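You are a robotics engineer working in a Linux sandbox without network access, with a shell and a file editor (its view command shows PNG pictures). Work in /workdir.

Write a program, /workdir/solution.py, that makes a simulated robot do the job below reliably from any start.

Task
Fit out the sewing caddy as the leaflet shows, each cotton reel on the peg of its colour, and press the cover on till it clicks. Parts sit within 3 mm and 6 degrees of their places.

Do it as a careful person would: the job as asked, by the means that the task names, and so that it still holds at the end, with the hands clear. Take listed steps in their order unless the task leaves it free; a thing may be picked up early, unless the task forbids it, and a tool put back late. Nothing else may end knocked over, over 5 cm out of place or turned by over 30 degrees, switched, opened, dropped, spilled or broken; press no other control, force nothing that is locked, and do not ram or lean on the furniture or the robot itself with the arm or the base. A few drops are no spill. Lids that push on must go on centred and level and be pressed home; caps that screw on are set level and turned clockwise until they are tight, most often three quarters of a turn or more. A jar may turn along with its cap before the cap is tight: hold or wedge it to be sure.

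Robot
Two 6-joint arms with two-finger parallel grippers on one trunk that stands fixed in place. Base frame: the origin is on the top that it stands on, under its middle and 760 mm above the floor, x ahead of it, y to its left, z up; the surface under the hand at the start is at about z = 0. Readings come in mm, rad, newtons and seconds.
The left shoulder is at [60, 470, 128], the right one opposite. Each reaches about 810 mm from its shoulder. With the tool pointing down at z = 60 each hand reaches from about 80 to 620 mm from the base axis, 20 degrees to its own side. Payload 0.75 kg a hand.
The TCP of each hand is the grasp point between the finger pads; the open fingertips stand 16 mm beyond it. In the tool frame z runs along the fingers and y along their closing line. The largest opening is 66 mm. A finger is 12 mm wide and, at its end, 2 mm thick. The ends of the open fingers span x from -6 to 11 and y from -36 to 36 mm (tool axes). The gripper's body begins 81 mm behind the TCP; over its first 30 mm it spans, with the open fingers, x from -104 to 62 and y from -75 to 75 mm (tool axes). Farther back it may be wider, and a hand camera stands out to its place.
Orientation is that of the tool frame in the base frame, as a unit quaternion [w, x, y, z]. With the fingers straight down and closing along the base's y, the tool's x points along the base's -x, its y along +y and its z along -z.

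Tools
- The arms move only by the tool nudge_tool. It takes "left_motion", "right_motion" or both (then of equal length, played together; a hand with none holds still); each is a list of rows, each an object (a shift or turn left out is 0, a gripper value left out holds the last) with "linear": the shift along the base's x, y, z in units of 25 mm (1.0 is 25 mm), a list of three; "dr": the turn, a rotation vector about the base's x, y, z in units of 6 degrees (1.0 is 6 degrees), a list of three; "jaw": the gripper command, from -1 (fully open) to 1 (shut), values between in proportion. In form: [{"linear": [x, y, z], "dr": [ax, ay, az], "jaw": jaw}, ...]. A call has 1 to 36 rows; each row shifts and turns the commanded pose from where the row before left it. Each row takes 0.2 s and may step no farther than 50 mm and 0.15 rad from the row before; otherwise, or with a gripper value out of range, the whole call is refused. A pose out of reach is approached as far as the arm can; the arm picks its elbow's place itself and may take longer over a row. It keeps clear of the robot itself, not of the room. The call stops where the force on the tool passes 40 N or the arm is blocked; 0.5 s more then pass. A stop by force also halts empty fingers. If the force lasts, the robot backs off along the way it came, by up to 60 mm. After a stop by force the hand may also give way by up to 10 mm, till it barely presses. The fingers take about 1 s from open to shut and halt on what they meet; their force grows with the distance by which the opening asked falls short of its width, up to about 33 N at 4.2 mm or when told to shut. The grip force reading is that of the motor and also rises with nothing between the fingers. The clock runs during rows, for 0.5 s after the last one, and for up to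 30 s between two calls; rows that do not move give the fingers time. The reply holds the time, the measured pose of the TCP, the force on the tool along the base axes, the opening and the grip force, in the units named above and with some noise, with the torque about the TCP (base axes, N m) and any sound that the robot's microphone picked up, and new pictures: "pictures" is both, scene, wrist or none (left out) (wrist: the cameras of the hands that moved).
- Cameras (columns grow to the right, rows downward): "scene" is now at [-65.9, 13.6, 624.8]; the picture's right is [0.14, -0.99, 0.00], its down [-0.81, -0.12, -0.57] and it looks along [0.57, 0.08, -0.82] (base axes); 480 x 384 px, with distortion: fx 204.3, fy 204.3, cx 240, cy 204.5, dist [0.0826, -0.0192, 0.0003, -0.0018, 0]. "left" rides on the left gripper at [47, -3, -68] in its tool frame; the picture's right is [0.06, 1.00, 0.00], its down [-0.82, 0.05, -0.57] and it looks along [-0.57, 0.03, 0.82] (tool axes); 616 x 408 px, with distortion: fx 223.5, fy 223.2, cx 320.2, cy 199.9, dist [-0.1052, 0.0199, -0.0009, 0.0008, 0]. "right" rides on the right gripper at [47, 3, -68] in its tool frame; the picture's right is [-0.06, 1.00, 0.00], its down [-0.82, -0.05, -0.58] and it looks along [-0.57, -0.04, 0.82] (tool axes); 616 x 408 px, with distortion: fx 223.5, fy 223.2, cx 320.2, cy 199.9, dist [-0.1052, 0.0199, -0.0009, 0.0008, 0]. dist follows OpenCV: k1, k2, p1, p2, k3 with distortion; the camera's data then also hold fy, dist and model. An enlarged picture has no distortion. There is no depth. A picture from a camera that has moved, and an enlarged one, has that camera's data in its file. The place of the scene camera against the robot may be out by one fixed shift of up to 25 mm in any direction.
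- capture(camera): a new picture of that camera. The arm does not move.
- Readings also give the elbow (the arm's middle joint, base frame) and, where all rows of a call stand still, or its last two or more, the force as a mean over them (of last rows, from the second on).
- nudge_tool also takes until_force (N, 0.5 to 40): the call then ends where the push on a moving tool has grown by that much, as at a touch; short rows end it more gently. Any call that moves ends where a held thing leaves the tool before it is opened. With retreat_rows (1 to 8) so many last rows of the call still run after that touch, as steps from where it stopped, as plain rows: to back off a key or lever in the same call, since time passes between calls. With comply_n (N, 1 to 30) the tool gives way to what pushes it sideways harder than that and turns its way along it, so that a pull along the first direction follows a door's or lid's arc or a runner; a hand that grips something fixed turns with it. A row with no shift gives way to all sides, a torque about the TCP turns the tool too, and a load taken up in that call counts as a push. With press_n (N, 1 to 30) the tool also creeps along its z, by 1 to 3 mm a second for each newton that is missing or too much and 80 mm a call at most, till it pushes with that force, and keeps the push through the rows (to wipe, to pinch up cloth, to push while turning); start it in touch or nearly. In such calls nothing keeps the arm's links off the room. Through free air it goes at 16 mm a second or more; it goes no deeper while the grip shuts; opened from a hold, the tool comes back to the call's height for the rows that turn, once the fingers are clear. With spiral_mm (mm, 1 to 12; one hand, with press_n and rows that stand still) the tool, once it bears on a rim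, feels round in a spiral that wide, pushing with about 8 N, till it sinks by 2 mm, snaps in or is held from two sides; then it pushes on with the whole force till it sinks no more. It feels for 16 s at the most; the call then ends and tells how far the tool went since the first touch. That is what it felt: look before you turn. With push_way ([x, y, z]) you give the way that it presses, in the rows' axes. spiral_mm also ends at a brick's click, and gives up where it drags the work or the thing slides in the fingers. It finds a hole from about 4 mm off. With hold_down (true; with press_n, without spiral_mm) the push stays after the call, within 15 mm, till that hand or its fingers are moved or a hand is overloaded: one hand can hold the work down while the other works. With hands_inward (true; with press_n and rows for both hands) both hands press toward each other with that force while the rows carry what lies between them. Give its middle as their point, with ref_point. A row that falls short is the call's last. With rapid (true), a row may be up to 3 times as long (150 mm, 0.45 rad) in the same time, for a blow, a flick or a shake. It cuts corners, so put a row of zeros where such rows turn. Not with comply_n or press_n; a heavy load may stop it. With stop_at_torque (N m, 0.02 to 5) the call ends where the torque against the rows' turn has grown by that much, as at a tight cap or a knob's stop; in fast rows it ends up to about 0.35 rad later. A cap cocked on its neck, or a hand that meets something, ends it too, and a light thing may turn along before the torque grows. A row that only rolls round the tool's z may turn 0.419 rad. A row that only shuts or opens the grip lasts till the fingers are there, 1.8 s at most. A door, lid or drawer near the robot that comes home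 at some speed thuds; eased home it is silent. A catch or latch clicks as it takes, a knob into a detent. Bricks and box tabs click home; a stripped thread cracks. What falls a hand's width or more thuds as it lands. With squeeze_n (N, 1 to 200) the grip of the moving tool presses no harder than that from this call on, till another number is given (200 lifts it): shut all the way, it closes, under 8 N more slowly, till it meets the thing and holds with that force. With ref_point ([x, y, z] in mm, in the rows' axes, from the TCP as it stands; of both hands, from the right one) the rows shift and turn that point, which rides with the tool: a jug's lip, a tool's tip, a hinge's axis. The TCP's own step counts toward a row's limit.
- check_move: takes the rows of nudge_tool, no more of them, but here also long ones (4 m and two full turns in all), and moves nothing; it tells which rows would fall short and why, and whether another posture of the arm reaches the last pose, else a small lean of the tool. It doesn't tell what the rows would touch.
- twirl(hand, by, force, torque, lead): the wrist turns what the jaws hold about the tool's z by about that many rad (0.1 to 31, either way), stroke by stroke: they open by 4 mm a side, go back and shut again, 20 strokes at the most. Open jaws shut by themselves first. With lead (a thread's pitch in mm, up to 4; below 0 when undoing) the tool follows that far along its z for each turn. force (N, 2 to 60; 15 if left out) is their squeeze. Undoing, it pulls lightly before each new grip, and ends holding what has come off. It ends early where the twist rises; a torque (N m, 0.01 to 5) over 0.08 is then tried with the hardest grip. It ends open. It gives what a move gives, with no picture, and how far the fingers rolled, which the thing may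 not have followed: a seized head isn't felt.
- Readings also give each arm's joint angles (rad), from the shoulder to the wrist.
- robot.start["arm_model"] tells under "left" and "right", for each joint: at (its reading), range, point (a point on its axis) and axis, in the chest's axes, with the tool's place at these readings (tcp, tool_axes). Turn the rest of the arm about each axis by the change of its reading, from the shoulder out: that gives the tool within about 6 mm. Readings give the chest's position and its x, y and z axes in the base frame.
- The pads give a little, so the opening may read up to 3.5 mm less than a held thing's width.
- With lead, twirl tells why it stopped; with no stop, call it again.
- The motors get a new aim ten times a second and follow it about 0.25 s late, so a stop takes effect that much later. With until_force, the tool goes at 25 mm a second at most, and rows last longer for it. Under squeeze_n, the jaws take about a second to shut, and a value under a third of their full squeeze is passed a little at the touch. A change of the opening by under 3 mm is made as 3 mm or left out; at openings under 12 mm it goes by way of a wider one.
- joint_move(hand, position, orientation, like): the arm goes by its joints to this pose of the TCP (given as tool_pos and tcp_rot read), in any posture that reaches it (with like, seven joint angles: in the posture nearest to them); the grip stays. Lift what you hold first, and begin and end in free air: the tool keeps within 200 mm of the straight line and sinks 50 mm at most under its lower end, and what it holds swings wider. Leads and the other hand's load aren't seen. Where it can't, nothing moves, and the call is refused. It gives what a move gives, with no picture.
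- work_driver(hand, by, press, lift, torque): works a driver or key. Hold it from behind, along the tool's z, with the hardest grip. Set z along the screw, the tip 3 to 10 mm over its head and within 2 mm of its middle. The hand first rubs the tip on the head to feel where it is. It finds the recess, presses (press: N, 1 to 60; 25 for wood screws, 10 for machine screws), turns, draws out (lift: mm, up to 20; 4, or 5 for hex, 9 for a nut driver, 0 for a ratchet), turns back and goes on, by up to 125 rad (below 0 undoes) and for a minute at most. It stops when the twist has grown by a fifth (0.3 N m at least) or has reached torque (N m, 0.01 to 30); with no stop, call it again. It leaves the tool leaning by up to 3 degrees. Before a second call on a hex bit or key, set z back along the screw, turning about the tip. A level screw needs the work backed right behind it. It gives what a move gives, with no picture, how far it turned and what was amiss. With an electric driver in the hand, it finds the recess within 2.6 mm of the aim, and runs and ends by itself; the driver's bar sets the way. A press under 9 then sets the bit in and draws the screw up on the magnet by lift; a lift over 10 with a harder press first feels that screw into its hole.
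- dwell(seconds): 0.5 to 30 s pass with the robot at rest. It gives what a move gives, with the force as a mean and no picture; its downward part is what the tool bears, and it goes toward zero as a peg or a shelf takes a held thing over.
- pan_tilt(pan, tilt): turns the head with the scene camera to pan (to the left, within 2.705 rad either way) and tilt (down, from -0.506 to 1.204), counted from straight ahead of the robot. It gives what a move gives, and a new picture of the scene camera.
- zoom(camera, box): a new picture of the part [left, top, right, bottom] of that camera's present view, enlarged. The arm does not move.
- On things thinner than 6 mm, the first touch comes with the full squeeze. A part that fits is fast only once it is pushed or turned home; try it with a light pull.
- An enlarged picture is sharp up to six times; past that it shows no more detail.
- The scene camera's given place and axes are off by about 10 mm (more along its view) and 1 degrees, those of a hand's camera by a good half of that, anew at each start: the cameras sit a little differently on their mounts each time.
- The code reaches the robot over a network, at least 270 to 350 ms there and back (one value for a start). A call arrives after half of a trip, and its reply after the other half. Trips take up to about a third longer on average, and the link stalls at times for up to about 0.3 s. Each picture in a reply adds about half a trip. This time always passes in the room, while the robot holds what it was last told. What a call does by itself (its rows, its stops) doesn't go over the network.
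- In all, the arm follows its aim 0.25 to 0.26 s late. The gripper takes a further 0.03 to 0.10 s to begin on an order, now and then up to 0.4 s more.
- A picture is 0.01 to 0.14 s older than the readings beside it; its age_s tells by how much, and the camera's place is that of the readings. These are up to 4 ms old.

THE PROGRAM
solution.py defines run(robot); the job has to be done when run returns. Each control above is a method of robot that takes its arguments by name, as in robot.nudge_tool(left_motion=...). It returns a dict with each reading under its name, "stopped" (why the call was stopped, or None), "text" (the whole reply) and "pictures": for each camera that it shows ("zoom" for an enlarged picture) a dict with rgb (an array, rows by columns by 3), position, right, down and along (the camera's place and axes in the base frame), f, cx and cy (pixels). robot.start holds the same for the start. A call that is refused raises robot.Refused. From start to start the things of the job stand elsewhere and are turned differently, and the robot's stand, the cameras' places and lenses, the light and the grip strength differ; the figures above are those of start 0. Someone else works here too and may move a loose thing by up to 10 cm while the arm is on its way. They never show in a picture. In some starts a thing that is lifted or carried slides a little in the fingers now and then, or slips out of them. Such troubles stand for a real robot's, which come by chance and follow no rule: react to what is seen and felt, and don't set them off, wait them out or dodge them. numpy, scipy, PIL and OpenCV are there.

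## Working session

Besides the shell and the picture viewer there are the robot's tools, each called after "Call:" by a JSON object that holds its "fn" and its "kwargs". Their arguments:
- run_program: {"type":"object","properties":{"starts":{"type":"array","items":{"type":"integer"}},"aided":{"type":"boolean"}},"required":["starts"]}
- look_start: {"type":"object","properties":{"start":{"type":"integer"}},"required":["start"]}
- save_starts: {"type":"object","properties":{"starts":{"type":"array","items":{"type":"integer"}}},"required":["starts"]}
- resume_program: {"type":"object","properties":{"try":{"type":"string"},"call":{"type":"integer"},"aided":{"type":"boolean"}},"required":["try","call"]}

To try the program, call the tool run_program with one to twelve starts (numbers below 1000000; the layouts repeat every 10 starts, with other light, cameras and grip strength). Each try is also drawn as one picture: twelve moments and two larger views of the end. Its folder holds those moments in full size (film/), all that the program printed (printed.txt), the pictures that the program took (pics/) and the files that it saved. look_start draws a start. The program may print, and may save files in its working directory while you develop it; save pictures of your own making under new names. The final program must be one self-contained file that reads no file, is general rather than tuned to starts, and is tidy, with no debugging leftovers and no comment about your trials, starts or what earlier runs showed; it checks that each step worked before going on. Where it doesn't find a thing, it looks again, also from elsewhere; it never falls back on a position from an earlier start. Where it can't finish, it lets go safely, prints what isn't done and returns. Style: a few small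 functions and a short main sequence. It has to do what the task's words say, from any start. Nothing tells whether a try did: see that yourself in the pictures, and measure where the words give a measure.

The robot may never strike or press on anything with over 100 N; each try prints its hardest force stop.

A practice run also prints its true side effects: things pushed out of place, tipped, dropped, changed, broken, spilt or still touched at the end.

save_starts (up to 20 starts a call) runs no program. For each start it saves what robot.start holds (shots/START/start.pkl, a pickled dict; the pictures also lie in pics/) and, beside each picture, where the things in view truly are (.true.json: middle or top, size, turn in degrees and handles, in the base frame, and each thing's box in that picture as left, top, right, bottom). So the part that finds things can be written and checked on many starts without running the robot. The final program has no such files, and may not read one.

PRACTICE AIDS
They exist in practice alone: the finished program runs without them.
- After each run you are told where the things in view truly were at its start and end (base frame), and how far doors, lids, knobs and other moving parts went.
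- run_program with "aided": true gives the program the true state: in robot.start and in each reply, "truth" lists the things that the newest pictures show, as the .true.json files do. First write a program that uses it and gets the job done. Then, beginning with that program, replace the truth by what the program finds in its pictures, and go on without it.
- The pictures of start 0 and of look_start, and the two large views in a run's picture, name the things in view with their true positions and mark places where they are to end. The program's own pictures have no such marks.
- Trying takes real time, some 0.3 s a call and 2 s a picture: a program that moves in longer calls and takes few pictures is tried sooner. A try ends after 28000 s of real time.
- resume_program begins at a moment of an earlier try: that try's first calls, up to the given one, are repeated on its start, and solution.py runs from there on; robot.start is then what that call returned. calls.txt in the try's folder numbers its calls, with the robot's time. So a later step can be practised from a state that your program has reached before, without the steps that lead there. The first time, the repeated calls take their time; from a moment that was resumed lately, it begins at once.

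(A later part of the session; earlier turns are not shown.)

```bash
cd /workdir && sed -n 420,850p core.py
```

```text
                          shape.colour[:-1][front]))
        quads, normals, colours = map(np.concatenate, zip(*faces))
        depth, corners = (quads - self.eye) @ self.camera[:3, 2], self.project(quads)
        drawn = ((corners.max(axis=1) > window[0]) & (corners.min(axis=1) < window[1])).all(axis=1)
        drawn = np.flatnonzero(drawn & (depth.min(axis=1) > 1))
        canvas = np.full(self.rgb.shape[:2], -1, np.int32)
        corners = np.round(corners * 8).astype(np.int32)
        for i in drawn[np.argsort(-depth[drawn].max(axis=1))]:
            cv2.fillConvexPoly(canvas, corners[i], int(i), shift=3)
        return canvas, np.r_[quads[:, 0], [Z]], np.r_[normals, [0 * Z]], np.r_[colours, NONE]

    def index(self, pixels):
        return tuple(np.round(np.clip(pixels, 0, self.size - 1)).astype(int).T[::-1])

    def edges(self, shape, T, close=False):
        """The edges of a shape at pose T that stand out in this picture, in the shape's frame."""
        edges = shape.edges(apply(inverse(T), self.eye), close)
        points = apply(T, edges[0])
        pixels, _, out = self.frame(points, edges[1] @ T[:3, :3].T)
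        seen = self.within(pixels)
        if seen.any():
            window = pixels[seen].min(axis=0) - 3, pixels[seen].max(axis=0) + 3
            canvas, corner, normal, colour = self.paint([(shape, T)] + self.blockers, window)
            for side in (-2, 0, 2):
                face = canvas[self.index(pixels + side * out)]
                seen &= ((corner[face] - points) * normal[face]).sum(axis=1) < (3 if side else .8)
            seen &= (colour[face] != edges[2]) | (edges[2] >= DARK) | close
        return tuple(column[seen] for column in edges)

    def frame(self, points, tangents):
        """Pixels of edge points, and the picture's directions along and out of the edges."""
        pixels = self.project(points)
        along = unit(self.project(points + .1 * tangents) - pixels)
        return pixels, along, along[..., ::-1] * [-1, 1]

    def offsets(self, edges, T, reach, close=False):
        """How far out from each expected edge the real one lies (px), and if there is one."""
        points, tangents, colours = edges
        pixels, along, out = self.frame(apply(T, points), tangents @ T[:3, :3].T)
        steps = np.arange(-reach - 2, reach + 2.1, .5)
        line = pixels[:, None] + steps[:, None] * out[:, None]
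        rgb = sum(self.sample(line + k * along[:, None]) for k in (-1.3, 0, 1.3)) / 3
        slope = np.linalg.norm(rgb[:, 6:-2] - rgb[:, 2:-6], axis=2)
        slope /= 2 * rgb.mean(axis=(1, 2))[:, None] + 20
        score = slope * (contrast(rgb[:, :-8], rgb[:, 8:], colours[:, None]) + .6 * close)
        steps = steps[4:-4]
        before, peak, after = slope[:, :-2], slope[:, 1:-1], slope[:, 2:]
        score = (score * np.exp(-(steps / reach) ** 2))[:, 1:-1] * (peak >= before) * (peak > after)
        k = np.arange(len(points)), score.argmax(axis=1)
        fine = (before[k] - after[k]) / np.minimum(before[k] - 2 * peak[k] + after[k], -1e-9) / 4
        found = (score[k] > .04) & self.within(pixels)
        return steps[1 + k[1]] + np.clip(fine, -.25, .25), found, out

    def scores(self, shape, T, guesses, width):
        """How well the shape's coloured edges fit the picture at each of many poses like T."""
        points, tangents, colours = shape.edges(apply(inverse(T), self.eye))
        use = np.flatnonzero(colours != ANY)
        use, scores = use[::len(use) // 250 + 1], []
        for some in np.array_split(guesses, len(guesses) // 1000 + 1):
            turns, places = some[:, :3, :3].transpose(0, 2, 1), some[:, None, :3, 3]
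            pixels, _, out = self.frame(points[use] @ turns + places, tangents[use] @ turns)
            inside, outside = self.sample(pixels - width * out), self.sample(pixels + width * out)
            score = contrast(inside, outside, colours[use])
            scores.append((score * self.within(pixels)).mean(axis=1))
        return np.concatenate(scores)

    def matching(self, shape, T):
        """The pixels at which the shape should show, its colours there, and how well they agree."""
        canvas, _, _, colours = self.paint([(shape, T)] + self.blockers, (0, self.size))
        mask = (canvas >= 0) & (canvas < shape.facing(apply(inverse(T), self.eye)).sum())
        colours = np.minimum(colours[canvas[mask]], ANY)
        return mask, colours, likeness(self.rgb[mask], colours) if mask.any() else np.zeros(0)

    def agreement(self, shape, T):
        _, colours, like = self.matching(shape, T)
        return like[colours < ANY].sum() / max((colours < ANY).sum(), 1)

    def showing(self, shape, T):
        """A mask of the pixels that the shape explains."""
        mask, _, like = self.matching(shape, T)
        mask[mask] = like > .3
        return cv2.dilate(np.uint8(mask), np.ones((5, 5)))


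def fit(shots, shape, prior, cov, start=None, reaches=(7, 5, 3, 2), close=False):
    """The pose at which the shape's edges best match the pictures, given a rough one."""
    T, stiff = prior if start is None else start, np.linalg.inv(cov)
    for n, reach in enumerate(reaches):
        if n in (0, len(reaches) - 2):
            edges = [shot.edges(shape, T, close) for shot in shots]
        rows, errors, total = [np.zeros((0, 6))], [np.zeros(0)], 0
        for shot, seen in zip(shots, edges):
            if len(seen[0]):
                offset, found, out = shot.offsets(seen, T, reach, close)
                points = apply(T, seen[0][found])
                slope = np.stack([((shot.project(points + .01 * e) - shot.project(points))
                                   * out[found]).sum(axis=1) * 100 for e in (X, Y, Z)], axis=1)
                rows.append(np.c_[slope, np.cross(points - T[:3, 3], slope)])
                errors.append(offset[found])
                total += len(found)
        rows, errors, step = np.concatenate(rows), np.concatenate(errors), np.zeros(6)
        for scale in np.array([1, .5, .3, .3]) * reach:
            weight = 1 / (1 + ((errors - rows @ step) / scale) ** 2) ** 2
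            info = rows.T @ (rows * weight[:, None])
            step = np.linalg.solve(info + stiff, rows.T @ (weight * errors) + stiff @ gap(T, prior))
        T = moved(T, step)
    count = int((abs(errors - rows @ step) < 1).sum())
    return Fit(T, count / max(total, 1), count, info)


def search(shot, shape, prior, cov, draws=1500, tries=4):
    """As fit, where the rough pose may be too far off for its edges to be found from there."""
    steps = np.random.default_rng(0).multivariate_normal(np.zeros(6), cov, draws)
    guesses = poses(prior[:3, 3] + steps[:, :3],
                    Rotation.from_rotvec(steps[:, 3:]) * Rotation.from_matrix(prior[:3, :3]))
    starts = [prior, *guesses[np.argsort(-shot.scores(shape, prior, guesses, 4))[:tries]]]
    return max((fit([shot], shape, prior, cov, start, (10, 7, 5, 3, 2)) for start in starts),
               key=lambda found: found.count * found.share)


# ---------------------------------------------------------------- finding things

BOARD = np.array([[-100, -365], [245, 327]])
BOARD_TOP = 9.2
WORK_AREA = np.mgrid[-310:331:160, -420:521:235, 0:61:60].reshape(3, -1).T
OUTLOOKS = ((0, 0), (0, 230), (170, 230), (170, 400), (0, 400), (-170, 180), (170, 0), (-120, -60),
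            (100, -250), (-80, -250))
TILTS = [pose(turn=2 * np.pi * k / count * Z) @ pose(turn=tilt * DEG * Y)
         for tilt, count in ((0, 1), (20, 8), (42, 12), (65, 16), (90, 24)) for k in range(count)]


def floor_under(point):
    return BOARD_TOP * ((point[..., :2] > BOARD[0]) & (point[..., :2] < BOARD[1])).all(axis=-1)


def in_work_area(point):
    """Whether a point lies in reach before the leaflet and the robot."""
    x, y = point[..., 0], point[..., 1]
    near, far = np.where(y > 80, -300, -190), np.where(y > 150, 325, 255)
    return (x > near) & (x < far) & (y > -420) & (y < 520)


def white_balance(shot):
    """The gains that make the board's mat a middle grey in a picture of the caddy."""
    points = np.mgrid[-90:235:8, -150:320:8, 9:10].reshape(3, -1).T
    pixels = shot.project(points)
    rgb = shot.sample(pixels[shot.within(pixels)][None])[0]
    rgb = rgb[rgb.min(axis=1) > .6 * rgb.max(axis=1)]
    tint = np.median(rgb / rgb.mean(axis=1, keepdims=True), axis=0)
    return shot.gains * [127, 130, 133] / tint / np.median(rgb)


def grain(rgb, *maps):
    """Edges as complex numbers: the size tells how clear each is, the angle is twice its own."""
    layers = np.dstack([np.log(rgb + 8), *(cv2.GaussianBlur(m, (0, 0), .8) / 2 for m in maps)])
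    gx, gy = (cv2.Sobel(layers, -1, *order) for order in ((1, 0), (0, 1)))
    edge = ((gx + 1j * gy) ** 2).sum(axis=2)
    return edge / (abs(edge) + .5)


def showy(rgb, colour):
    """How well each pixel shows a colour; white has to be brighter than the mat."""
    if colour == DARK:
        light = np.log(rgb.sum(axis=2) + 24)
        return np.clip(4 * (cv2.GaussianBlur(light, (0, 0), 4) - light), 0, 1)
    bright = np.minimum(rgb.max(axis=2) / 150, 1) ** 2 if colour in (WHITE, GREY) else 1
    return likeness(rgb, colour) * bright


def blobs(shot, kind, most, explained):
    """Points at the middles of the clearest patches that have a part's colour and size."""
    def blurred(layer, width):
        layer = cv2.resize(np.float32(layer * (1 - explained)), None, fx=1 / 3, fy=1 / 3,
                           interpolation=cv2.INTER_AREA)
        return cv2.GaussianBlur(layer, (0, 0), width * radius)

    colour, radius, _ = kind.mark
    radius *= shot.f[0] / np.linalg.norm(shot.on_level(shot.size[None] / 2, 0) - shot.eye) / 3
    like = showy(shot.rgb, colour)
    response = blurred(like, .6) - blurred(like, 1.5)
    if colour == GREY:   # grey is common, so edges that run all ways count instead
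        edges = grain(shot.rgb)
        aligned = np.hypot(blurred(edges.real, .75), blurred(edges.imag, .75))
        response = blurred(abs(edges), .75) - aligned
        response *= np.minimum(3 * blurred(like, .55), 1)
    peaks = (response == cv2.dilate(response, np.ones((int(radius) + 3,) * 2))) & (response > .04)
    pixels = np.argwhere(peaks)[np.argsort(-response[peaks])][:, ::-1] * 3. + 1
    points = shot.on_level(pixels, 20) if len(pixels) else np.zeros((0, 3))
    return points[in_work_area(points)][:most]


class Window:
    """The edges and colours round a point of a picture, over which a part's likeness is slid."""

    def __init__(self, shot, kind, point, reach):
        self.kind, self.scale = kind, 1.2
        self.shot = shot.patch(point, np.linalg.norm(kind.half) * 1.7 + reach, self.scale)
        self.colours = np.unique(kind.shape.colour[kind.shape.spot_face])
        maps = [showy(self.shot.rgb, c) for c in self.colours]
        edges = grain(self.shot.rgb, *(m for m, c in zip(maps, self.colours) if c < DARK))
        self.maps = np.float32([edges.real, edges.imag, *maps])

    def slide(self, T, reach):
        """The merit of the best shift of pose T across the view, and the shifted pose."""
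        shape, n = self.kind.shape, int(reach * self.scale)
        windows = np.lib.stride_tricks.sliding_window_view(self.maps, (2 * n + 1,) * 2, (1, 2))

        def total(channels, pixels, weights):
            us, vs = np.clip(np.round(pixels).astype(int) - n, 0, windows.shape[1] - 1).T
            return np.maximum(np.tensordot(np.float32(weights), windows[channels, vs, us], 1), 0)

        eye = apply(inverse(T), self.shot.eye)
        points, tangents, _ = shape.edges(eye)
        pixels, _, out = self.shot.frame(apply(T, points), tangents @ T[:3, :3].T)
        angle, merit = (out @ [1, 1j]) ** 2, 1
        lengthwise = (angle * angle.sum().conj()).real > 0
        for some in (lengthwise, ~lengthwise):
            merit *= total(np.repeat([0, 1], some.sum()), np.tile(pixels[some], (2, 1)),
                           np.r_[angle.real[some], angle.imag[some]] / some.sum()) ** .5
        weight = (unit(eye - shape.spot) * shape.normal[shape.spot_face]).sum(axis=1)
        seen = weight > .2
        colour = np.searchsorted(self.colours, shape.colour[shape.spot_face[seen]])
        weight = weight[seen] / np.sqrt(np.bincount(colour, weight[seen]))[colour]
        pixels = self.shot.project(apply(T, shape.spot[seen]))
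        merit *= total(2 + colour, pixels, weight / weight.sum()) ** 1.5
        merit *= min(len(out) / self.kind.outline, 1) ** .5
        v, u = np.unravel_index(merit.argmax(), merit.shape)
        return merit.max(), pose(self.shot.camera[:3, :2] @ [u - n, v - n] / self.scale) @ T


def clearance(kind, T):
    """How far a part's lowest point lies over the board or the desk."""
    return T[2, 3] - kind.depth(T) - floor_under(T[:3, 3])


def resting(kind, T, eye, height):
    """Pose T, slid along the line of sight until the part has this clearance."""
    T, ray = T.copy(), T[:3, 3] - eye
    for _ in range(2):
        T[:3, 3] += ray * (height - clearance(kind, T)) / ray[2]
    return T


def slack(kind, T, shift, height, tilt):
    """The covariance of a part's rough pose; a round part's turn about its axis does not show."""
    cov = spread(shift, shift, height, tilt, tilt, tilt)
    if kind.round:
        cov[3:, 3:] -= .999 * cov[3, 3] * np.outer(T[:3, 2], T[:3, 2])
    return cov


def identify(shot, kind, point, reach=12, height=0):
    """The merit and the pose with which a round part best explains the picture near a point."""
    def rated(T, reach):
        merit, T = window.slide(T, reach)
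        leaning = .9 - .06 * kind.half[2] / kind.half[0]
        return merit * (1.1 if T[2, 2] > .998 else 1 if abs(T[2, 2]) < .15 else leaning), T

    window = Window(shot, kind, point, reach)
    guesses = [pose(point - T[:3, :3] @ kind.mark[2]) @ T for T in TILTS]
    rough = [rated(resting(kind, T, shot.eye, height), reach) for T in guesses]
    results = [(0, rough[0][1])]
    for k, (merit, T) in enumerate(rough[:1] + sorted(rough[1:], key=first, reverse=True)[:3]):
        if merit > .08:
            T = resting(kind, T, shot.eye, height)
            cov = slack(kind, T, 4, 2, 8 if k else .2)
            found = fit([shot.patch(T[:3, 3], 45, 1.6)], kind.shape, T, cov, reaches=(4, 3, 2, 2))
            results.append((rated(found.pose, 1)[0] * found.share ** .3, found.pose))
    return max(results, key=first)


def first(pair):
    return pair[0]


def long_parts(shot, kind, explained):
    """Merits and poses of a long part, tried beside every long straight edge in the picture."""
    _, beside, ridge = kind.mark
    grey = cv2.normalize(np.log(shot.rgb[..., 0] + 8), None, 0, 255, cv2.NORM_MINMAX, cv2.CV_8U)
    ends = cv2.createLineSegmentDetector().detect(grey)[0].reshape(-1, 2, 2).astype(float)
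    ends = ends[explained[shot.index(ends.mean(axis=1))] == 0]
    ends = shot.on_level(ends.reshape(-1, 2), kind.foot + kind.half[2] + ridge[2]).reshape(-1, 2, 3)
    grid = np.array([(side * beside + x, y, 0)
                     for side in (1, -1) for x in (-2, 0, 2) for y in range(-84, 85, 4)])
    rough, tried = [], []
    for a, b in ends:
        if np.linalg.norm(b - a) > max(kind.half[1] / 6, 14) and in_work_area((a + b) / 2):
            across = np.arctan2(*(b - a)[1::-1]) + np.pi / 2
            for turn in across + np.arange(2 // len(kind.turns)) * np.pi:
                T = pose((a + b) / 2 - ridge, turn * Z)
                guesses = poses(apply(T, grid), Rotation.from_rotvec([turn * Z] * len(grid)))
                scores = shot.scores(kind.shape, T, guesses, 2)
                rough.append((scores.max(), guesses[scores.argmax()]))
    for _, T in sorted(rough, key=first, reverse=True):
        if len(tried) < 16 and all(np.linalg.norm(gap(T, other)[:3]) > 4 for other in tried):
            tried.append(T)
            found = fit([shot], kind.shape, T, spread(4, 4, 1, .3, .3, 2), reaches=(6, 4, 3, 2))
            merit = found.share * shot.agreement(kind.shape, found.pose)
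            yield merit * in_work_area(found.pose[:3, 3]), found.pose


def recognise(shot, wanted, known):
    """Finds the wanted parts, where the known things do not already explain the picture."""
    explained, wanted, found = np.zeros(shot.rgb.shape[:2], np.uint8), list(wanted), []
    for shape, T in known:
        explained |= shot.showing(shape, T)
    coloured = [kind for kind in wanted if kind.round and kind is not BOBBIN]
    for group in ([RACK], [COVER], [LONG], [SHORT], coloured, [BOBBIN]):
        candidates = []
        for kind in filter(wanted.__contains__, dict.fromkeys(group)):
            if kind.round:
                points = blobs(shot, kind, 24 if kind is BOBBIN else 6, explained)
                candidates += [(*identify(shot, kind, point), kind) for point in points]
            else:
                candidates += [(*pair, kind) for pair in long_parts(shot, kind, explained)]
        for merit, T, kind in sorted(candidates, key=first, reverse=True):
            if kind in wanted and merit > kind.least:
                own = shot.showing(kind.shape, T)
                if (own & explained).sum() < .5 * own.sum():
                    wanted.remove(kind)
                    found.append((kind, T))
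                    explained |= own
    return found, explained


# ---------------------------------------------------------------- the arms

JOINTS = [0, 1, 3, 4, 5, 6]
UPPER_ARM, FOREARM, HAND = np.array([59.55, 0, 300]), 300, 199.75
REACH = 597   # of the wrist; a straighter elbow locks the arm
SAG = np.array([0, 39, 34, 100, 75, 0]) * 1e-6      # rad by which a joint gives, per mm of lever
GIVE = np.array([4, 4, 4, 15, 15, 15]) * 1e-6       # the same for each N that the tool pushes with
FRICTION = np.array([4.5, 10.3, 8, .6, .5, 3]) * 1e-3 # rad by which a joint trails its command
LEARNING = np.array([0, .3, .3, .5, .5, 0])         # share of a joint's miss that is made up for
WIDEST, EMPTY = 66, .9   # the opening of the open fingers, and the most that empty shut ones read

# Sections of a finger from its tip back: z, then x from and to, then y beyond half the opening.
FINGER = ((15.6, -1.4, 8.5, 0, 2), (-10, -10.7, 13.7, 2.6, 13.2), (-25, -16.2, 16.7, 4.1, 19.8),
          (-50, -25.3, 21.8, 6.7, 30.7))


def jaw(opening):
    return max(1 - 2 * float(opening) / WIDEST, -1)


def row(step):
    return {'linear': (step[:3] / 25).tolist(), 'dr': (step[3:] / (6 * DEG)).tolist()}


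def fingers(opening):
    faces = []
    for side in (1, -1):
        rings = [[(x, side * (opening / 2 + y), z)
                  for x, y in ((x0, y0), (x1, y0), (x1, y1), (x0, y1))[::side]]
                 for z, x0, x1, y0, y1 in FINGER]
        faces += loft(rings, 'dark none none')
    return Shape(faces, 1.5)


def camera_of(picture):
    axes = np.array([picture['right'], picture['down'], picture['along']]).T
    return pose(picture['position'], Rotation.from_matrix(axes).as_rotvec())


def box_round(wide, points, least=60):
    """The box of a wide view that holds the points, as far as they are in view."""
    pixels = np.clip(wide.project(points), 0, wide.size)
    low, high = pixels.min(axis=0), pixels.max(axis=0)
    half = wide.size / 2 * min(max(*((high - low) / wide.size), least / wide.size[1]), 1)
    middle = np.clip((low + high) / 2, half, wide.size - half)
    return [int(v) for v in np.r_[middle - half, middle + half]]


def enlarge(robot, head, points):
    picture = robot.zoom(camera='scene', box=box_round(head, points))['pictures']['zoom']
    return Shot(picture, head.camera, head.gains)


def mosaic(robot, head, points):
    """A sharp picture of all the points in the head's view, pieced together from enlarged ones."""
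    pixels, tile = np.clip(head.project(points), 0, head.size), head.size // 6
    low, high = pixels.min(axis=0), pixels.max(axis=0)
    low, high = np.minimum(low, head.size - tile), np.maximum(high - tile, 0)
    counts = np.ceil(abs(high - low) / (.85 * tile)).astype(int) + 1
    boxes = [[int(v) for v in np.r_[corner, corner + tile]]
             for corner in itertools.product(*map(np.linspace, low, high, counts))]
    pictures = [robot.zoom(camera='scene', box=box)['pictures']['zoom'] for box in boxes]
    f = min(5.5 * head.f[0], 1200)
    scales = np.array([[f / p['f']] for p in pictures])
    corners = -scales * [(p['cx'], p['cy']) for p in pictures]
    origin = corners.min(axis=0)
    size = tuple(((corners + scales * head.size).max(axis=0) - origin).astype(int))
    ramps = [np.minimum(np.arange(1, n + 1), np.arange(n, 0, -1)) for n in head.size[::-1]]
    weight, total = np.float32(np.minimum.outer(*ramps))[..., None], 1e-6
    for picture, scale, corner in zip(pictures, scales, corners):
        warp = np.c_[scale * np.eye(2), corner - origin + (scale - 1) / 2]
        total = total + cv2.warpAffine(np.dstack([picture['rgb'] * weight, weight]), warp, size)
    whole = {'rgb': total[..., :3] / total[..., 3:], 'f': f, 'cx': -origin[0], 'cy': -origin[1]}
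    return Shot(whole, head.camera, head.gains)


class Arm:
    """One arm, with the errors of its base, its joints and its camera's mount as far as known."""

    def __init__(self, robot, side):
        self.robot, self.side, self.base = robot, side, np.eye(4)
        model = robot.start['arm_model'][side]
        self.root = np.add(robot.start['chest position'], model['point'][1])
        self.outward, self.limits = np.sign(self.root[1]), np.array(model['range'])[JOINTS]
        self.error = np.zeros(15)
        self.cov = np.diag(np.r_[20, 20, 4, np.array([2, .6, .8, 3.5, 2, 2]) * DEG,
                                 6, 4, 12, np.full(3, .6 * DEG)] ** 2)
        self.heard = ''
        self.note(robot.start)
        self.lens = robot.start['pictures'][side]
        self.mount = inverse(self.reading) @ camera_of(self.lens)
        self.command, self.bias, self.gains = self.reading, np.zeros(6), np.ones(3)

    def chain(self, q):
        """Tool poses in the robot's own frame for rows of joint angles."""
        q = np.atleast_2d(q)
        upper = Rotation.from_euler('ZY', np.c_[-q[:, 0], q[:, 1]])
        fore = upper * Rotation.from_rotvec(q[:, 2:3] * Y)
        tool = fore * Rotation.from_euler('ZYZ', q[:, 3:] * [-1, 1, -1])
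        return poses(self.root + upper.apply(UPPER_ARM) + fore.apply(FOREARM * Z)
                     + tool.apply(HAND * Z), tool)

    def unchain(self, T, reach=605):
        """The joint angles for tool poses in the robot's own frame, with the wrist in reach."""
        T = np.reshape(T, (-1, 4, 4))
        x, y, z = (T[:, :3, 3] - HAND * T[:, :3, 2] - self.root).T
```

```bash
cd /workdir && sed -n 850,1290p core.py
```

```text
        x, y, z = (T[:, :3, 3] - HAND * T[:, :3, 2] - self.root).T
        upper, far = np.linalg.norm(UPPER_ARM), np.minimum(np.sqrt(x * x + y * y + z * z), reach)
        heading, slope = np.arctan2(y, x), np.arctan2(np.hypot(x, y), z)
        up, down = (np.arccos(np.clip((a * a + far * far - b * b) / (2 * a * far), -1, 1))
                    for a, b in ((upper, FOREARM), (FOREARM, upper)))
        shoulder = slope - up - np.arctan2(UPPER_ARM[0], UPPER_ARM[2])
        fore = Rotation.from_euler('ZY', np.c_[heading, slope + down])
        wrist = (fore.inv() * Rotation.from_matrix(T[:, :3, :3])).as_euler('ZYZ')
        return np.c_[-heading, shoulder, slope + down - shoulder, wrist * [-1, 1, -1]]

    def joints(self, goals):
        own = inverse(pose(self.error[:3]) @ self.base) @ goals
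        return self.unchain(own, REACH) - self.error[3:9]

    def tools(self, path):
        return pose(self.error[:3]) @ self.base @ self.chain(path + self.error[3:9])

    def frames(self, error):
        """Where the tool and its camera are, given these errors."""
        tool = pose(error[:3]) @ self.base @ self.chain(self.q + error[3:9])[0]
        return tool, tool @ moved(self.mount, error[9:])

    @property
    def tool(self):
        return self.frames(self.error)[0]

    @property
    def shoulder(self):
        return apply(self.base, self.root) + self.error[:3]

    def reach(self, tools):
        return np.linalg.norm(tools[:, :3, 3] - HAND * tools[:, :3, 2] - self.shoulder, axis=1)

    def bearing(self, point):
        return np.arctan2(*(point - self.shoulder)[1::-1])

    def note(self, reply):
        w, *xyz = reply[f'{self.side}_tcp_rot']
        turn = Rotation.from_quat([*xyz, w]).as_rotvec()
        self.reading = pose(reply[f'{self.side}_tool_pos'], turn)
        self.q = self.unchain(self.reading)[0]
        self.opening, self.reply = reply[f'{self.side}_gripper_width'], reply
        self.heard += reply.get('heard', '')

    def send(self, rows, **options):
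        self.note(self.robot.nudge_tool(**{f'{self.side}_motion': rows}, **options))
        return self.reply['stopped']

    def levers(self, q, along=0):
        """By how many mm a point on the tool's z rises for each rad of each joint."""
        def height(angles):
            return (self.chain(angles) @ [0, 0, along, 1])[:, 2]
        return np.stack([height(q + d) - height(q) for d in 1e-3 * np.eye(6)], axis=1) * 1e3

    def sagging(self, q):
        """The commands at which the joints rest at angles q."""
        return q + SAG * self.levers(q, -110) + self.bias

    def anchor(self, q):
        """Goes to these joint angles by the robot's own way; the commanded pose is then known."""
        command = self.chain(self.sagging(q[None]))[0]
        x, y, z, w = Rotation.from_matrix(command[:3, :3]).as_quat().tolist()
        posture = {} if q is self.q else {'like': self.robot.start[f'{self.side}_joint angles']}
        with contextlib.suppress(self.robot.Refused):
            self.note(self.robot.joint_move(hand=self.side, position=command[:3, 3].tolist(),
                                            orientation=[w, x, y, z], **posture))
            self.command = command

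    def route(self, goals, pace):
        """Joint angles row by row: along straight lines, or by the joints in a wide turn."""
        here, path, t = self.tool, [self.q], np.linspace(0, 1, 41)[:, None]
        for goal in goals:
            step = gap(here, goal)
            if np.linalg.norm(step[3:]) < .2:
                fine = self.joints(np.array([moved(here, step * k) for k in t]))
            else:
                T = self.chain(path[-1] + t * (self.joints(goal) - path[-1]))
                T[:, 2, 3] = np.maximum(T[:, 2, 3], np.linspace(T[0, 2, 3], T[-1, 2, 3], len(T)))
                fine = self.unchain(T, REACH)
            fine = np.clip(fine, self.limits[:, 0] + .1, self.limits[:, 1] - .1)
            T = self.chain(fine)
            shifts = np.linalg.norm(np.diff(T[:, :3, 3], axis=0), axis=1)
            turns = np.linalg.norm(np.diff(T[:, :3, :3], axis=0), axis=(1, 2)) / np.sqrt(2)
            cost = np.r_[0, np.cumsum(np.maximum(shifts / pace, turns / .11) + 1e-6)]
            marks = np.linspace(0, cost[-1], int(cost[-1]) + 2)[1:]
            path += list(np.transpose([np.interp(marks, cost, angles) for angles in fine.T]))
            here = goal

    def follow(self, path, opening=None, free=True, **options):
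        """Follows rows of joint angles, leading each by its sag and friction; tells of a stop."""
        leads = [np.zeros(6)]
        for step in np.diff(path, axis=0):
            leads.append(np.clip(leads[-1] + step / .001, -1, 1))
        leads = np.array(leads[1:] + [leads[-1]] * 2 + [leads[-1] * [0, 0, 0, 1, 1, 1]])
        rows = []
        for T in self.chain(self.sagging(np.r_[path[1:], [path[-1]] * 3]) + leads * FRICTION):
            step, self.command = gap(self.command, T), T
            parts = int(max(np.linalg.norm(step[:3]) / 49, np.linalg.norm(step[3:]) / .149)) + 1
            rows += [row(step / parts)] * parts
        if opening is not None:
            rows[0] = {**rows[0], 'jaw': jaw(opening)}
        for start in range(0, len(rows), 36):
            if self.send(rows[start:start + 36], **options):
                self.command = self.chain(self.sagging(self.q[None]))[0]
                return self.reply['stopped']
        if free and abs(path[-1] - self.q).max() > .12:
            return 'the arm fell short'
        if free:
            self.bias = np.clip(self.bias + (path[-1] - self.q) * LEARNING, -.03, .03)
        return None

    def refuses(self, goal):
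        """Whether the robot would stop short of this pose, as it does near its own body."""
        step = gap(self.command, self.chain(self.sagging(self.joints(goal)))[0])
        reply = self.robot.check_move(**{f'{self.side}_motion': [row(step)]})
        return f'{self.side} hand would fall short' in reply

    def go(self, *goals, pace=32, **options):
        return self.follow(self.route(goals, pace), **options)

    def ease(self, goal, point, **options):
        """Brings a point of the tool a short way to the goal, and the tool to its heading.

        This is done by the wrist, which has little friction; the shoulder helps with the height.
        """
        def miss(angles):
            T = self.tools(angles)[0]
            return np.r_[apply(goal, point) - apply(T, point), 100 * gap(T, goal)[5]]

        q = self.q.copy()
        sinks = abs(miss(q)[2]) > 1.5
        joints, rows = [1, 3, 4, 5][1 - sinks:], [2, 0, 1, 3][1 - sinks:]
        for _ in range(2):
            J = np.array([miss(q) - miss(q + d) for d in 1e-4 * np.eye(6)[joints]]).T[rows] * 1e4
            q[joints] += np.linalg.solve(J.T @ J + 100 * np.eye(len(rows)), J.T @ miss(q)[rows])
        return self.follow(np.linspace(self.q, q, 2 + sinks), **options)

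    def settle(self, goal, point, within, span=0):
        """Brings a point of the tool, and a span each side of it, to the goal; tells if near."""
        for attempt in range(9):
            miss = apply(goal, point) - apply(self.tool, point)
            across = np.hypot(np.linalg.norm(miss[:2]), span * gap(self.tool, goal)[5] / 2)
            there = max(across / within, abs(miss[2]) / 1.5) < 1 + attempt / 10
            near, blocked = np.linalg.norm(miss) < 3.5, attempt > 2 and miss[2] < -5
            if there or blocked or attempt == 8:
                return near
            if attempt < 2 and not near:
                self.go(goal, pace=8)
            else:
                self.ease(goal, point)

    def sink(self, depth):
        """Lowers the tool a short way by the shoulder alone; other joints would run ahead."""
        step = np.eye(6)[1] * -depth / self.levers(self.q[None])[0, 1]
        self.follow(np.linspace(self.q, self.q + step, 3), free=False)

    def press(self, force):
        """Pushes straight down with about this force, and eases off again."""
        q = self.q
        self.follow(np.linspace(q, q - GIVE * self.levers(q[None])[0] * force, 7), free=False)
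        self.follow(np.array([self.q, self.q]), free=False)

    def grip(self, opening, **options):
        self.send([{'jaw': jaw(opening)}], **options)

    def view(self, picture, things=()):
        """A picture of the hand's camera, in which the fingers and these things may hide others."""
        tool, camera = self.frames(self.error)
        shot = Shot(picture, camera, self.gains)
        shot.blockers = [(fingers(self.opening), tool), *things]
        return shot

    def look(self, things=(), points=None):
        """Takes a picture, wide or enlarged on some points."""
        if points is None:
            picture = self.robot.capture(camera=self.side)['pictures'][self.side]
        else:
            box = box_round(self.view(self.lens), points, 80)
            picture = self.robot.zoom(camera=self.side, box=box)['pictures']['zoom']
        self.q = self.unchain(camera_of(picture) @ inverse(self.mount))[0]
        return self.view(picture, things)

    def calibrate(self, shot, shape, carried=False):
        """Updates the errors from a picture of the caddy or the fingers; tells if they showed."""
        def seen(error):
            tool, camera = self.frames(error)
            return shot.camera @ inverse(camera) @ (tool if carried else np.eye(4))

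        def slope(error):
            return np.array([gap(seen(error), seen(error + d)) for d in 1e-4 * np.eye(15)]).T * 1e4

        if not carried:
            self.cov[:3, :3] += .3 ** 2 * np.eye(3)
        J, error = slope(self.error), self.error
        cov = J @ self.cov @ J.T + spread(.6, .6, .6, .15, .15, .15)
        rough = np.trace(cov[:3, :3]) > 9
        found = (search if rough else fit)(*(shot if rough else [shot],), shape, seen(error), cov)
        if found.share < .4 or found.count < 40:
            return False
        noise = inverse(found.info / 3 + inverse(100 * cov)) + spread(.15, .15, .15, .07, .07, .07)
        for _ in range(3):
            J = slope(error)
            gain = self.cov @ J.T @ inverse(J @ self.cov @ J.T + noise)
            error = self.error + gain @ (gap(seen(error), found.pose) + J @ (error - self.error))
        self.error, self.cov = error, self.cov - gain @ J @ self.cov
        return True


# ---------------------------------------------------------------- getting ready

class Unfinished(Exception):
    """A step that could not be done."""


def around(T, *half):
    """The corners of a box about a pose."""
    return apply(T, np.array(list(itertools.product((-1, 1), repeat=3))) * half)


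def park(arm):
    """Takes the arm up and out to its own side, clear of the work and of the head's view."""
    heading = arm.bearing(apply(arm.base, arm.root * [1, 1.2, 1] + 300 * X))
    rest = aim(apply(pose(arm.shoulder, heading * Z), [270, 0, 170]), heading, 0)
    for attempt in range(5):
        if np.linalg.norm(gap(arm.tool, rest)) < 25:
            return
        if arm.go(raised(arm.tool, max(230 - arm.tool[2, 3], 0)), rest):
            arm.anchor(arm.joints(rest)[0] if attempt else arm.q)
    raise Unfinished(f'the {arm.side} arm is stuck')


def find_tray(robot):
    """The head's wide view, and the tray's pose as the head sees it from the robot's frame."""
    for pan, tilt in ((.2, 1), (-.2, .9), (.6, .9)):
        picture = robot.pan_tilt(pan=pan, tilt=tilt)['pictures']['scene']
        wide = Shot(picture, camera_of(picture))
        mask = cv2.morphologyEx(np.uint8(likeness(wide.rgb, NAMES.index('tray')) > .5),
                                cv2.MORPH_OPEN, np.ones((3, 3)))
        outlines = cv2.findContours(mask, cv2.RETR_EXTERNAL, cv2.CHAIN_APPROX_SIMPLE)[0]
        for outline in sorted(outlines, key=cv2.contourArea, reverse=True)[:3]:
            corners = np.float32(wide.on_level(outline[:, 0], 25)[:, :2])
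            middle, size, angle = cv2.minAreaRect(corners)
            angle = (angle + 90 * (size[0] > size[1]) + 90) % 180 - 90
            guesses = [pose((*middle, 0), (angle + turn) * DEG * Z) for turn in (0, 180)]
            shot = enlarge(robot, wide, around(guesses[0], 120, 160, 30))
            found = max((search(shot, TRAY, T, spread(8, 8, 15, 1, 1, 2)) for T in guesses),
                        key=lambda found: found.count)
            if found.share > .45:
                return wide, found.pose
    raise Unfinished('the tray was not found')


def viewpoint(point, heading, lean, distance):
    """The tool pose whose fingers point at a point from this far."""
    return aim(point, heading, lean) @ pose(-distance * Z)


def calibrate(arm):
    """Shows the hand's camera its own fingers, and the caddy from several sides."""
    views = ((0, 10, 170), (50, 15, 140), (-50, 25, 150), (10, 35, 170), (-90, 0, 140), (0, 0, 200))
    fingers_seen = views_taken = 0
    for turn, lean, distance in views:
        heading = arm.bearing(np.zeros(3)) - arm.outward * turn * DEG
        arm.go(viewpoint((0, 30 * arm.outward, 20), heading, lean * DEG, distance))
        if fingers_seen < 2:
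            shot = arm.look(points=around(arm.tool, 20, 55, 20))
            shot.blockers = []
            fingers_seen += arm.calibrate(shot, fingers(arm.opening), carried=True)
        shot = arm.look()
        if arm.calibrate(shot, TRAY):
            arm.gains, views_taken = white_balance(shot), views_taken + 1
        if views_taken == 4 and fingers_seen:
            return
    raise Unfinished(f'the {arm.side} arm could not be calibrated')


def get_ready(robot, arms):
    """Parks the arms, finds the caddy and takes it as the frame; gives the head's view."""
    for arm in arms:
        arm.anchor(arm.q)
        park(arm)
    head, tray = find_tray(robot)
    head.camera = inverse(tray) @ head.camera
    head.gains = white_balance(head)
    for arm in arms:
        arm.base = inverse(pose(tray[:3, 3] * [1, 1, 0], np.arctan2(tray[1, 0], tray[0, 0]) * Z))
        calibrate(arm)
        park(arm)
    return head


# ---------------------------------------------------------------- planning grasps

Plan = namedtuple('Plan', 'cost arm grasp start seat')
PINCH = np.array([3.5, 0, 13])   # the point of the tool that grips
CLEAR = 85                       # what is carried passes at this height
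GRID = np.mgrid[-460:480, -620:640].transpose(1, 2, 0)
MARGINS = ((8, .3), (5, 1), (3, 3), (1, 6))  # mm round the hand, and the cost of lacking them
# Boxes of the hand behind its fingers: x from and to, half the width in y, z from and to.
HAND_BOXES = ((-34, 14, 80, -110, -76), (34, 66, 16, -113, -81), (-109, -54, 28, -150, -104),
              (-39, 39, 39, -230, -101), (-34, 24, 45, -80, -52))
HAND_BODY = Shape([face for x0, x1, y, z0, z1 in HAND_BOXES for face in
                   block((x1 - x0) / 2, y, 5, z0, z1, 'dark ' * 3, ((x0 + x1) / 2, 0))], 20)
SIGHT_LINE = np.linspace((47, 0, -68), PINCH, 20)[:-4]   # from the hand's camera


def hand_points(opening):
    """Points on the surface of the hand."""
    z = np.r_[15.6:-10:-2.5, -10:-52:-5]
    sections = np.array(FINGER).T
    x0, x1, y0, y1 = (np.interp(-z, -sections[0], values) for values in sections[1:])
    points = [np.c_[x0 + t * (x1 - x0), side * (opening / 2 + y), z]
              for t in np.linspace(0, 1, 5) for side in (1, -1) for y in (y0, y1)]
    for x0, x1, y, z0, z1 in HAND_BOXES:
        box = np.stack(np.meshgrid(*(np.linspace(a, b, (b - a) // 11 + 2)
                                     for a, b in ((x0, x1), (-y, y), (z0, z1)))), axis=-1)
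        low, high = box.min(axis=(0, 1, 2)), box.max(axis=(0, 1, 2))
        points.append(box[((box == low) | (box == high)).any(axis=-1)])
    return np.concatenate(points)


def ground(arms, shot, explained):
    """Heights of the board, the leaflet's stand, the robot, and whatever hides the desk behind."""
    x, y = GRID[..., 0], GRID[..., 1]
    heights = np.maximum(floor_under(GRID), 2.04 * (x - 254) * (y > -275) * (y < 150))
    bodies = [(arms[0].base[:2, 3], 60, 700)]
    for arm in arms:
        bodies += [(arm.shoulder[:2], 110, 25), (arm.shoulder[:2], 100, 200)]
    for middle, radius, top in bodies:
        heights = np.maximum(heights, top * (np.linalg.norm(GRID - middle, axis=-1) < radius))
    behind = (x > 255) & (y >= 150)
    tint = shot.rgb / (shot.rgb.sum(axis=2, keepdims=True) + 1)
    cells = np.c_[GRID[behind], 0 * x[behind]]
    pixels = shot.project(cells)
    desk = np.median(tint[shot.index(pixels[shot.within(pixels) & (cells[:, 0] < 300)])], axis=0)
    bare = cv2.medianBlur(np.uint8(np.linalg.norm(tint - desk, axis=2) < .07) | explained, 9)
    hidden = True
    for z in range(0, 240, 8):
        pixels = shot.project(cells + z * Z)
        hidden &= ~shot.within(pixels) | (bare[shot.index(pixels)] == 0)
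        heights[behind] += hidden * np.where(shot.within(pixels), 4, 12)
    return heights


def relief(heights, things):
    """The height map with these things on it, widened by each of the margins."""
    tops = np.zeros(heights.shape, np.float32)
    quads = np.concatenate([apply(T, shape.quads) for shape, T in things])
    for quad in quads[np.argsort(quads[..., 2].max(axis=1))]:
        corners = np.int32(8 * (quad[:, :2] - GRID[0, 0])[:, ::-1])
        cv2.fillConvexPoly(tops, corners, quad[:, 2].max(), shift=3)
    return [cv2.dilate(np.float32(np.maximum(tops, heights)) + r / 4,
                       cv2.getStructuringElement(cv2.MORPH_ELLIPSE, (2 * r + 1,) * 2))
            for r, _ in MARGINS]


def room(body, tools, maps):
    """The least height of a body's points over each map, in each tool pose."""
    points = body @ tools[:, :3, :3].transpose(0, 2, 1) + tools[:, None, :3, 3]
    cells = np.clip(np.round(points[..., :2] - GRID[0, 0]), 0, np.array(GRID.shape[:2]) - 1)
    i, j = np.moveaxis(cells.astype(int), -1, 0)
    return np.array([(points[..., 2] - heights[i, j]).min(axis=1) for heights in maps])


def headroom(tool):
    """How far the tool has to rise for its fingers to pass over everything."""
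    return np.maximum(CLEAR + 12 - tool[..., 2, 3], 35)


def backed_off(tool):
    """Tool poses drawn back along the fingers till these pass over everything."""
    out, along = tool.copy(), tool[..., :3, 2]
    out[..., :3, 3] += along * headroom(tool)[..., None] / np.minimum(along[..., 2:], -.3)
    return out


def strain(arm, tools, opening, maps, lift):
    """The cost of working in each tool pose, from reach, joints, room and the camera's view."""
    cost = np.where(abs(tools[:, 2, 1]) < .55, 10 * tools[:, 2, 1] ** 2, np.inf)
    for T in (tools, raised(tools, lift), backed_off(tools)):
        q, reach = arm.joints(T), arm.reach(T)
        able = ((q > arm.limits[:, 0] + .15) & (q < arm.limits[:, 1] - .15)).all(axis=1)
        able &= (reach < REACH) & (q[:, 4] > .3) & (abs(q[:, 3]) < 2) & (T[:, 2, 2] < -.45)
        effort = (np.maximum(reach - 540, 0) / 70) ** 2 + q ** 2 @ [0, 0, 0, .05, 0, .02]
        cost += np.where(able, effort, np.inf)
    able = np.isfinite(cost)
    rooms = room(hand_points(opening), tools[able], maps)
    penalties = np.where(rooms.T < 0, [penalty for _, penalty in MARGINS], 0).sum(axis=1)
    hidden = room(SIGHT_LINE, tools[able], maps[-1:])[0] < 0
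    cost[able] += np.where(rooms[-1] > -2.5, penalties + hidden, np.inf)
    return cost


def level(kind, T):
    """The same pose of a round part, spun so that its y axis is level."""
    return T @ pose(turn=np.arctan2(T[2, 1], T[2, 0]) * Z) if kind.round and T[2, 2] < .999 else T


def plan(arms, kind, start, seat, maps, failed=()):
    """The best way to take a part from one pose to another.

    Grips like those that failed are shunned, and one like the hand's present pose is favoured.
    """
    starts = np.array([level(kind, start @ end) @ turn for end in kind.ends for turn in kind.turns])
    seats, plans = level(kind, seat) @ kind.turns, []
    usual = 15 if seat[2, 2] > .5 else 75
    for lean, shallow in itertools.product(range(-60, 151, 5), (0, 2.5)):
        grasp = aim(kind.grip, kind.heading, lean * DEG) @ pose(-PINCH - shallow * Z)
        for arm in arms:
            pick, put = (strain(arm, T @ grasp, min(kind.width + spare, WIDEST), maps,
                                CLEAR + kind.half[2] - T[0, 2, 3])
                         for T, spare in ((starts, 12), (seats, 5)))
            for tool, within, extra in [(arm.tool, .25, -.4), *((T, .5, 3) for T in failed)]:
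                turns = np.linalg.norm((starts @ grasp - tool)[:, :3, :3], axis=(1, 2))
                pick += extra * (turns < within)
            cost = pick.min() + put.min() + ((lean - usual) / 35) ** 2 + shallow
            plans.append(Plan(cost, arm, grasp, starts[pick.argmin()], seats[put.argmin()]))
    return min(plans, key=first)


# ---------------------------------------------------------------- keeping track of the parts

class Retry(Exception):
    """Something is not as expected; the step is to be begun anew after a look at the bench."""


class Bench:
    """The arms, the head's view, and where the parts are believed to be."""

    def __init__(self, robot):
        self.robot, self.head, self.heights, self.load = robot, None, None, None
        self.arms = [Arm(robot, side) for side in ('left', 'right')]
        self.done, self.loose = {}, []      # poses by step, and kinds and poses of loose parts
        self.failed, self.vacant = [], []   # grips that failed, and places where the part was not

    @property
    def todo(self):
        return [step for step in LEAFLET if step not in self.done]

    def things(self):
```

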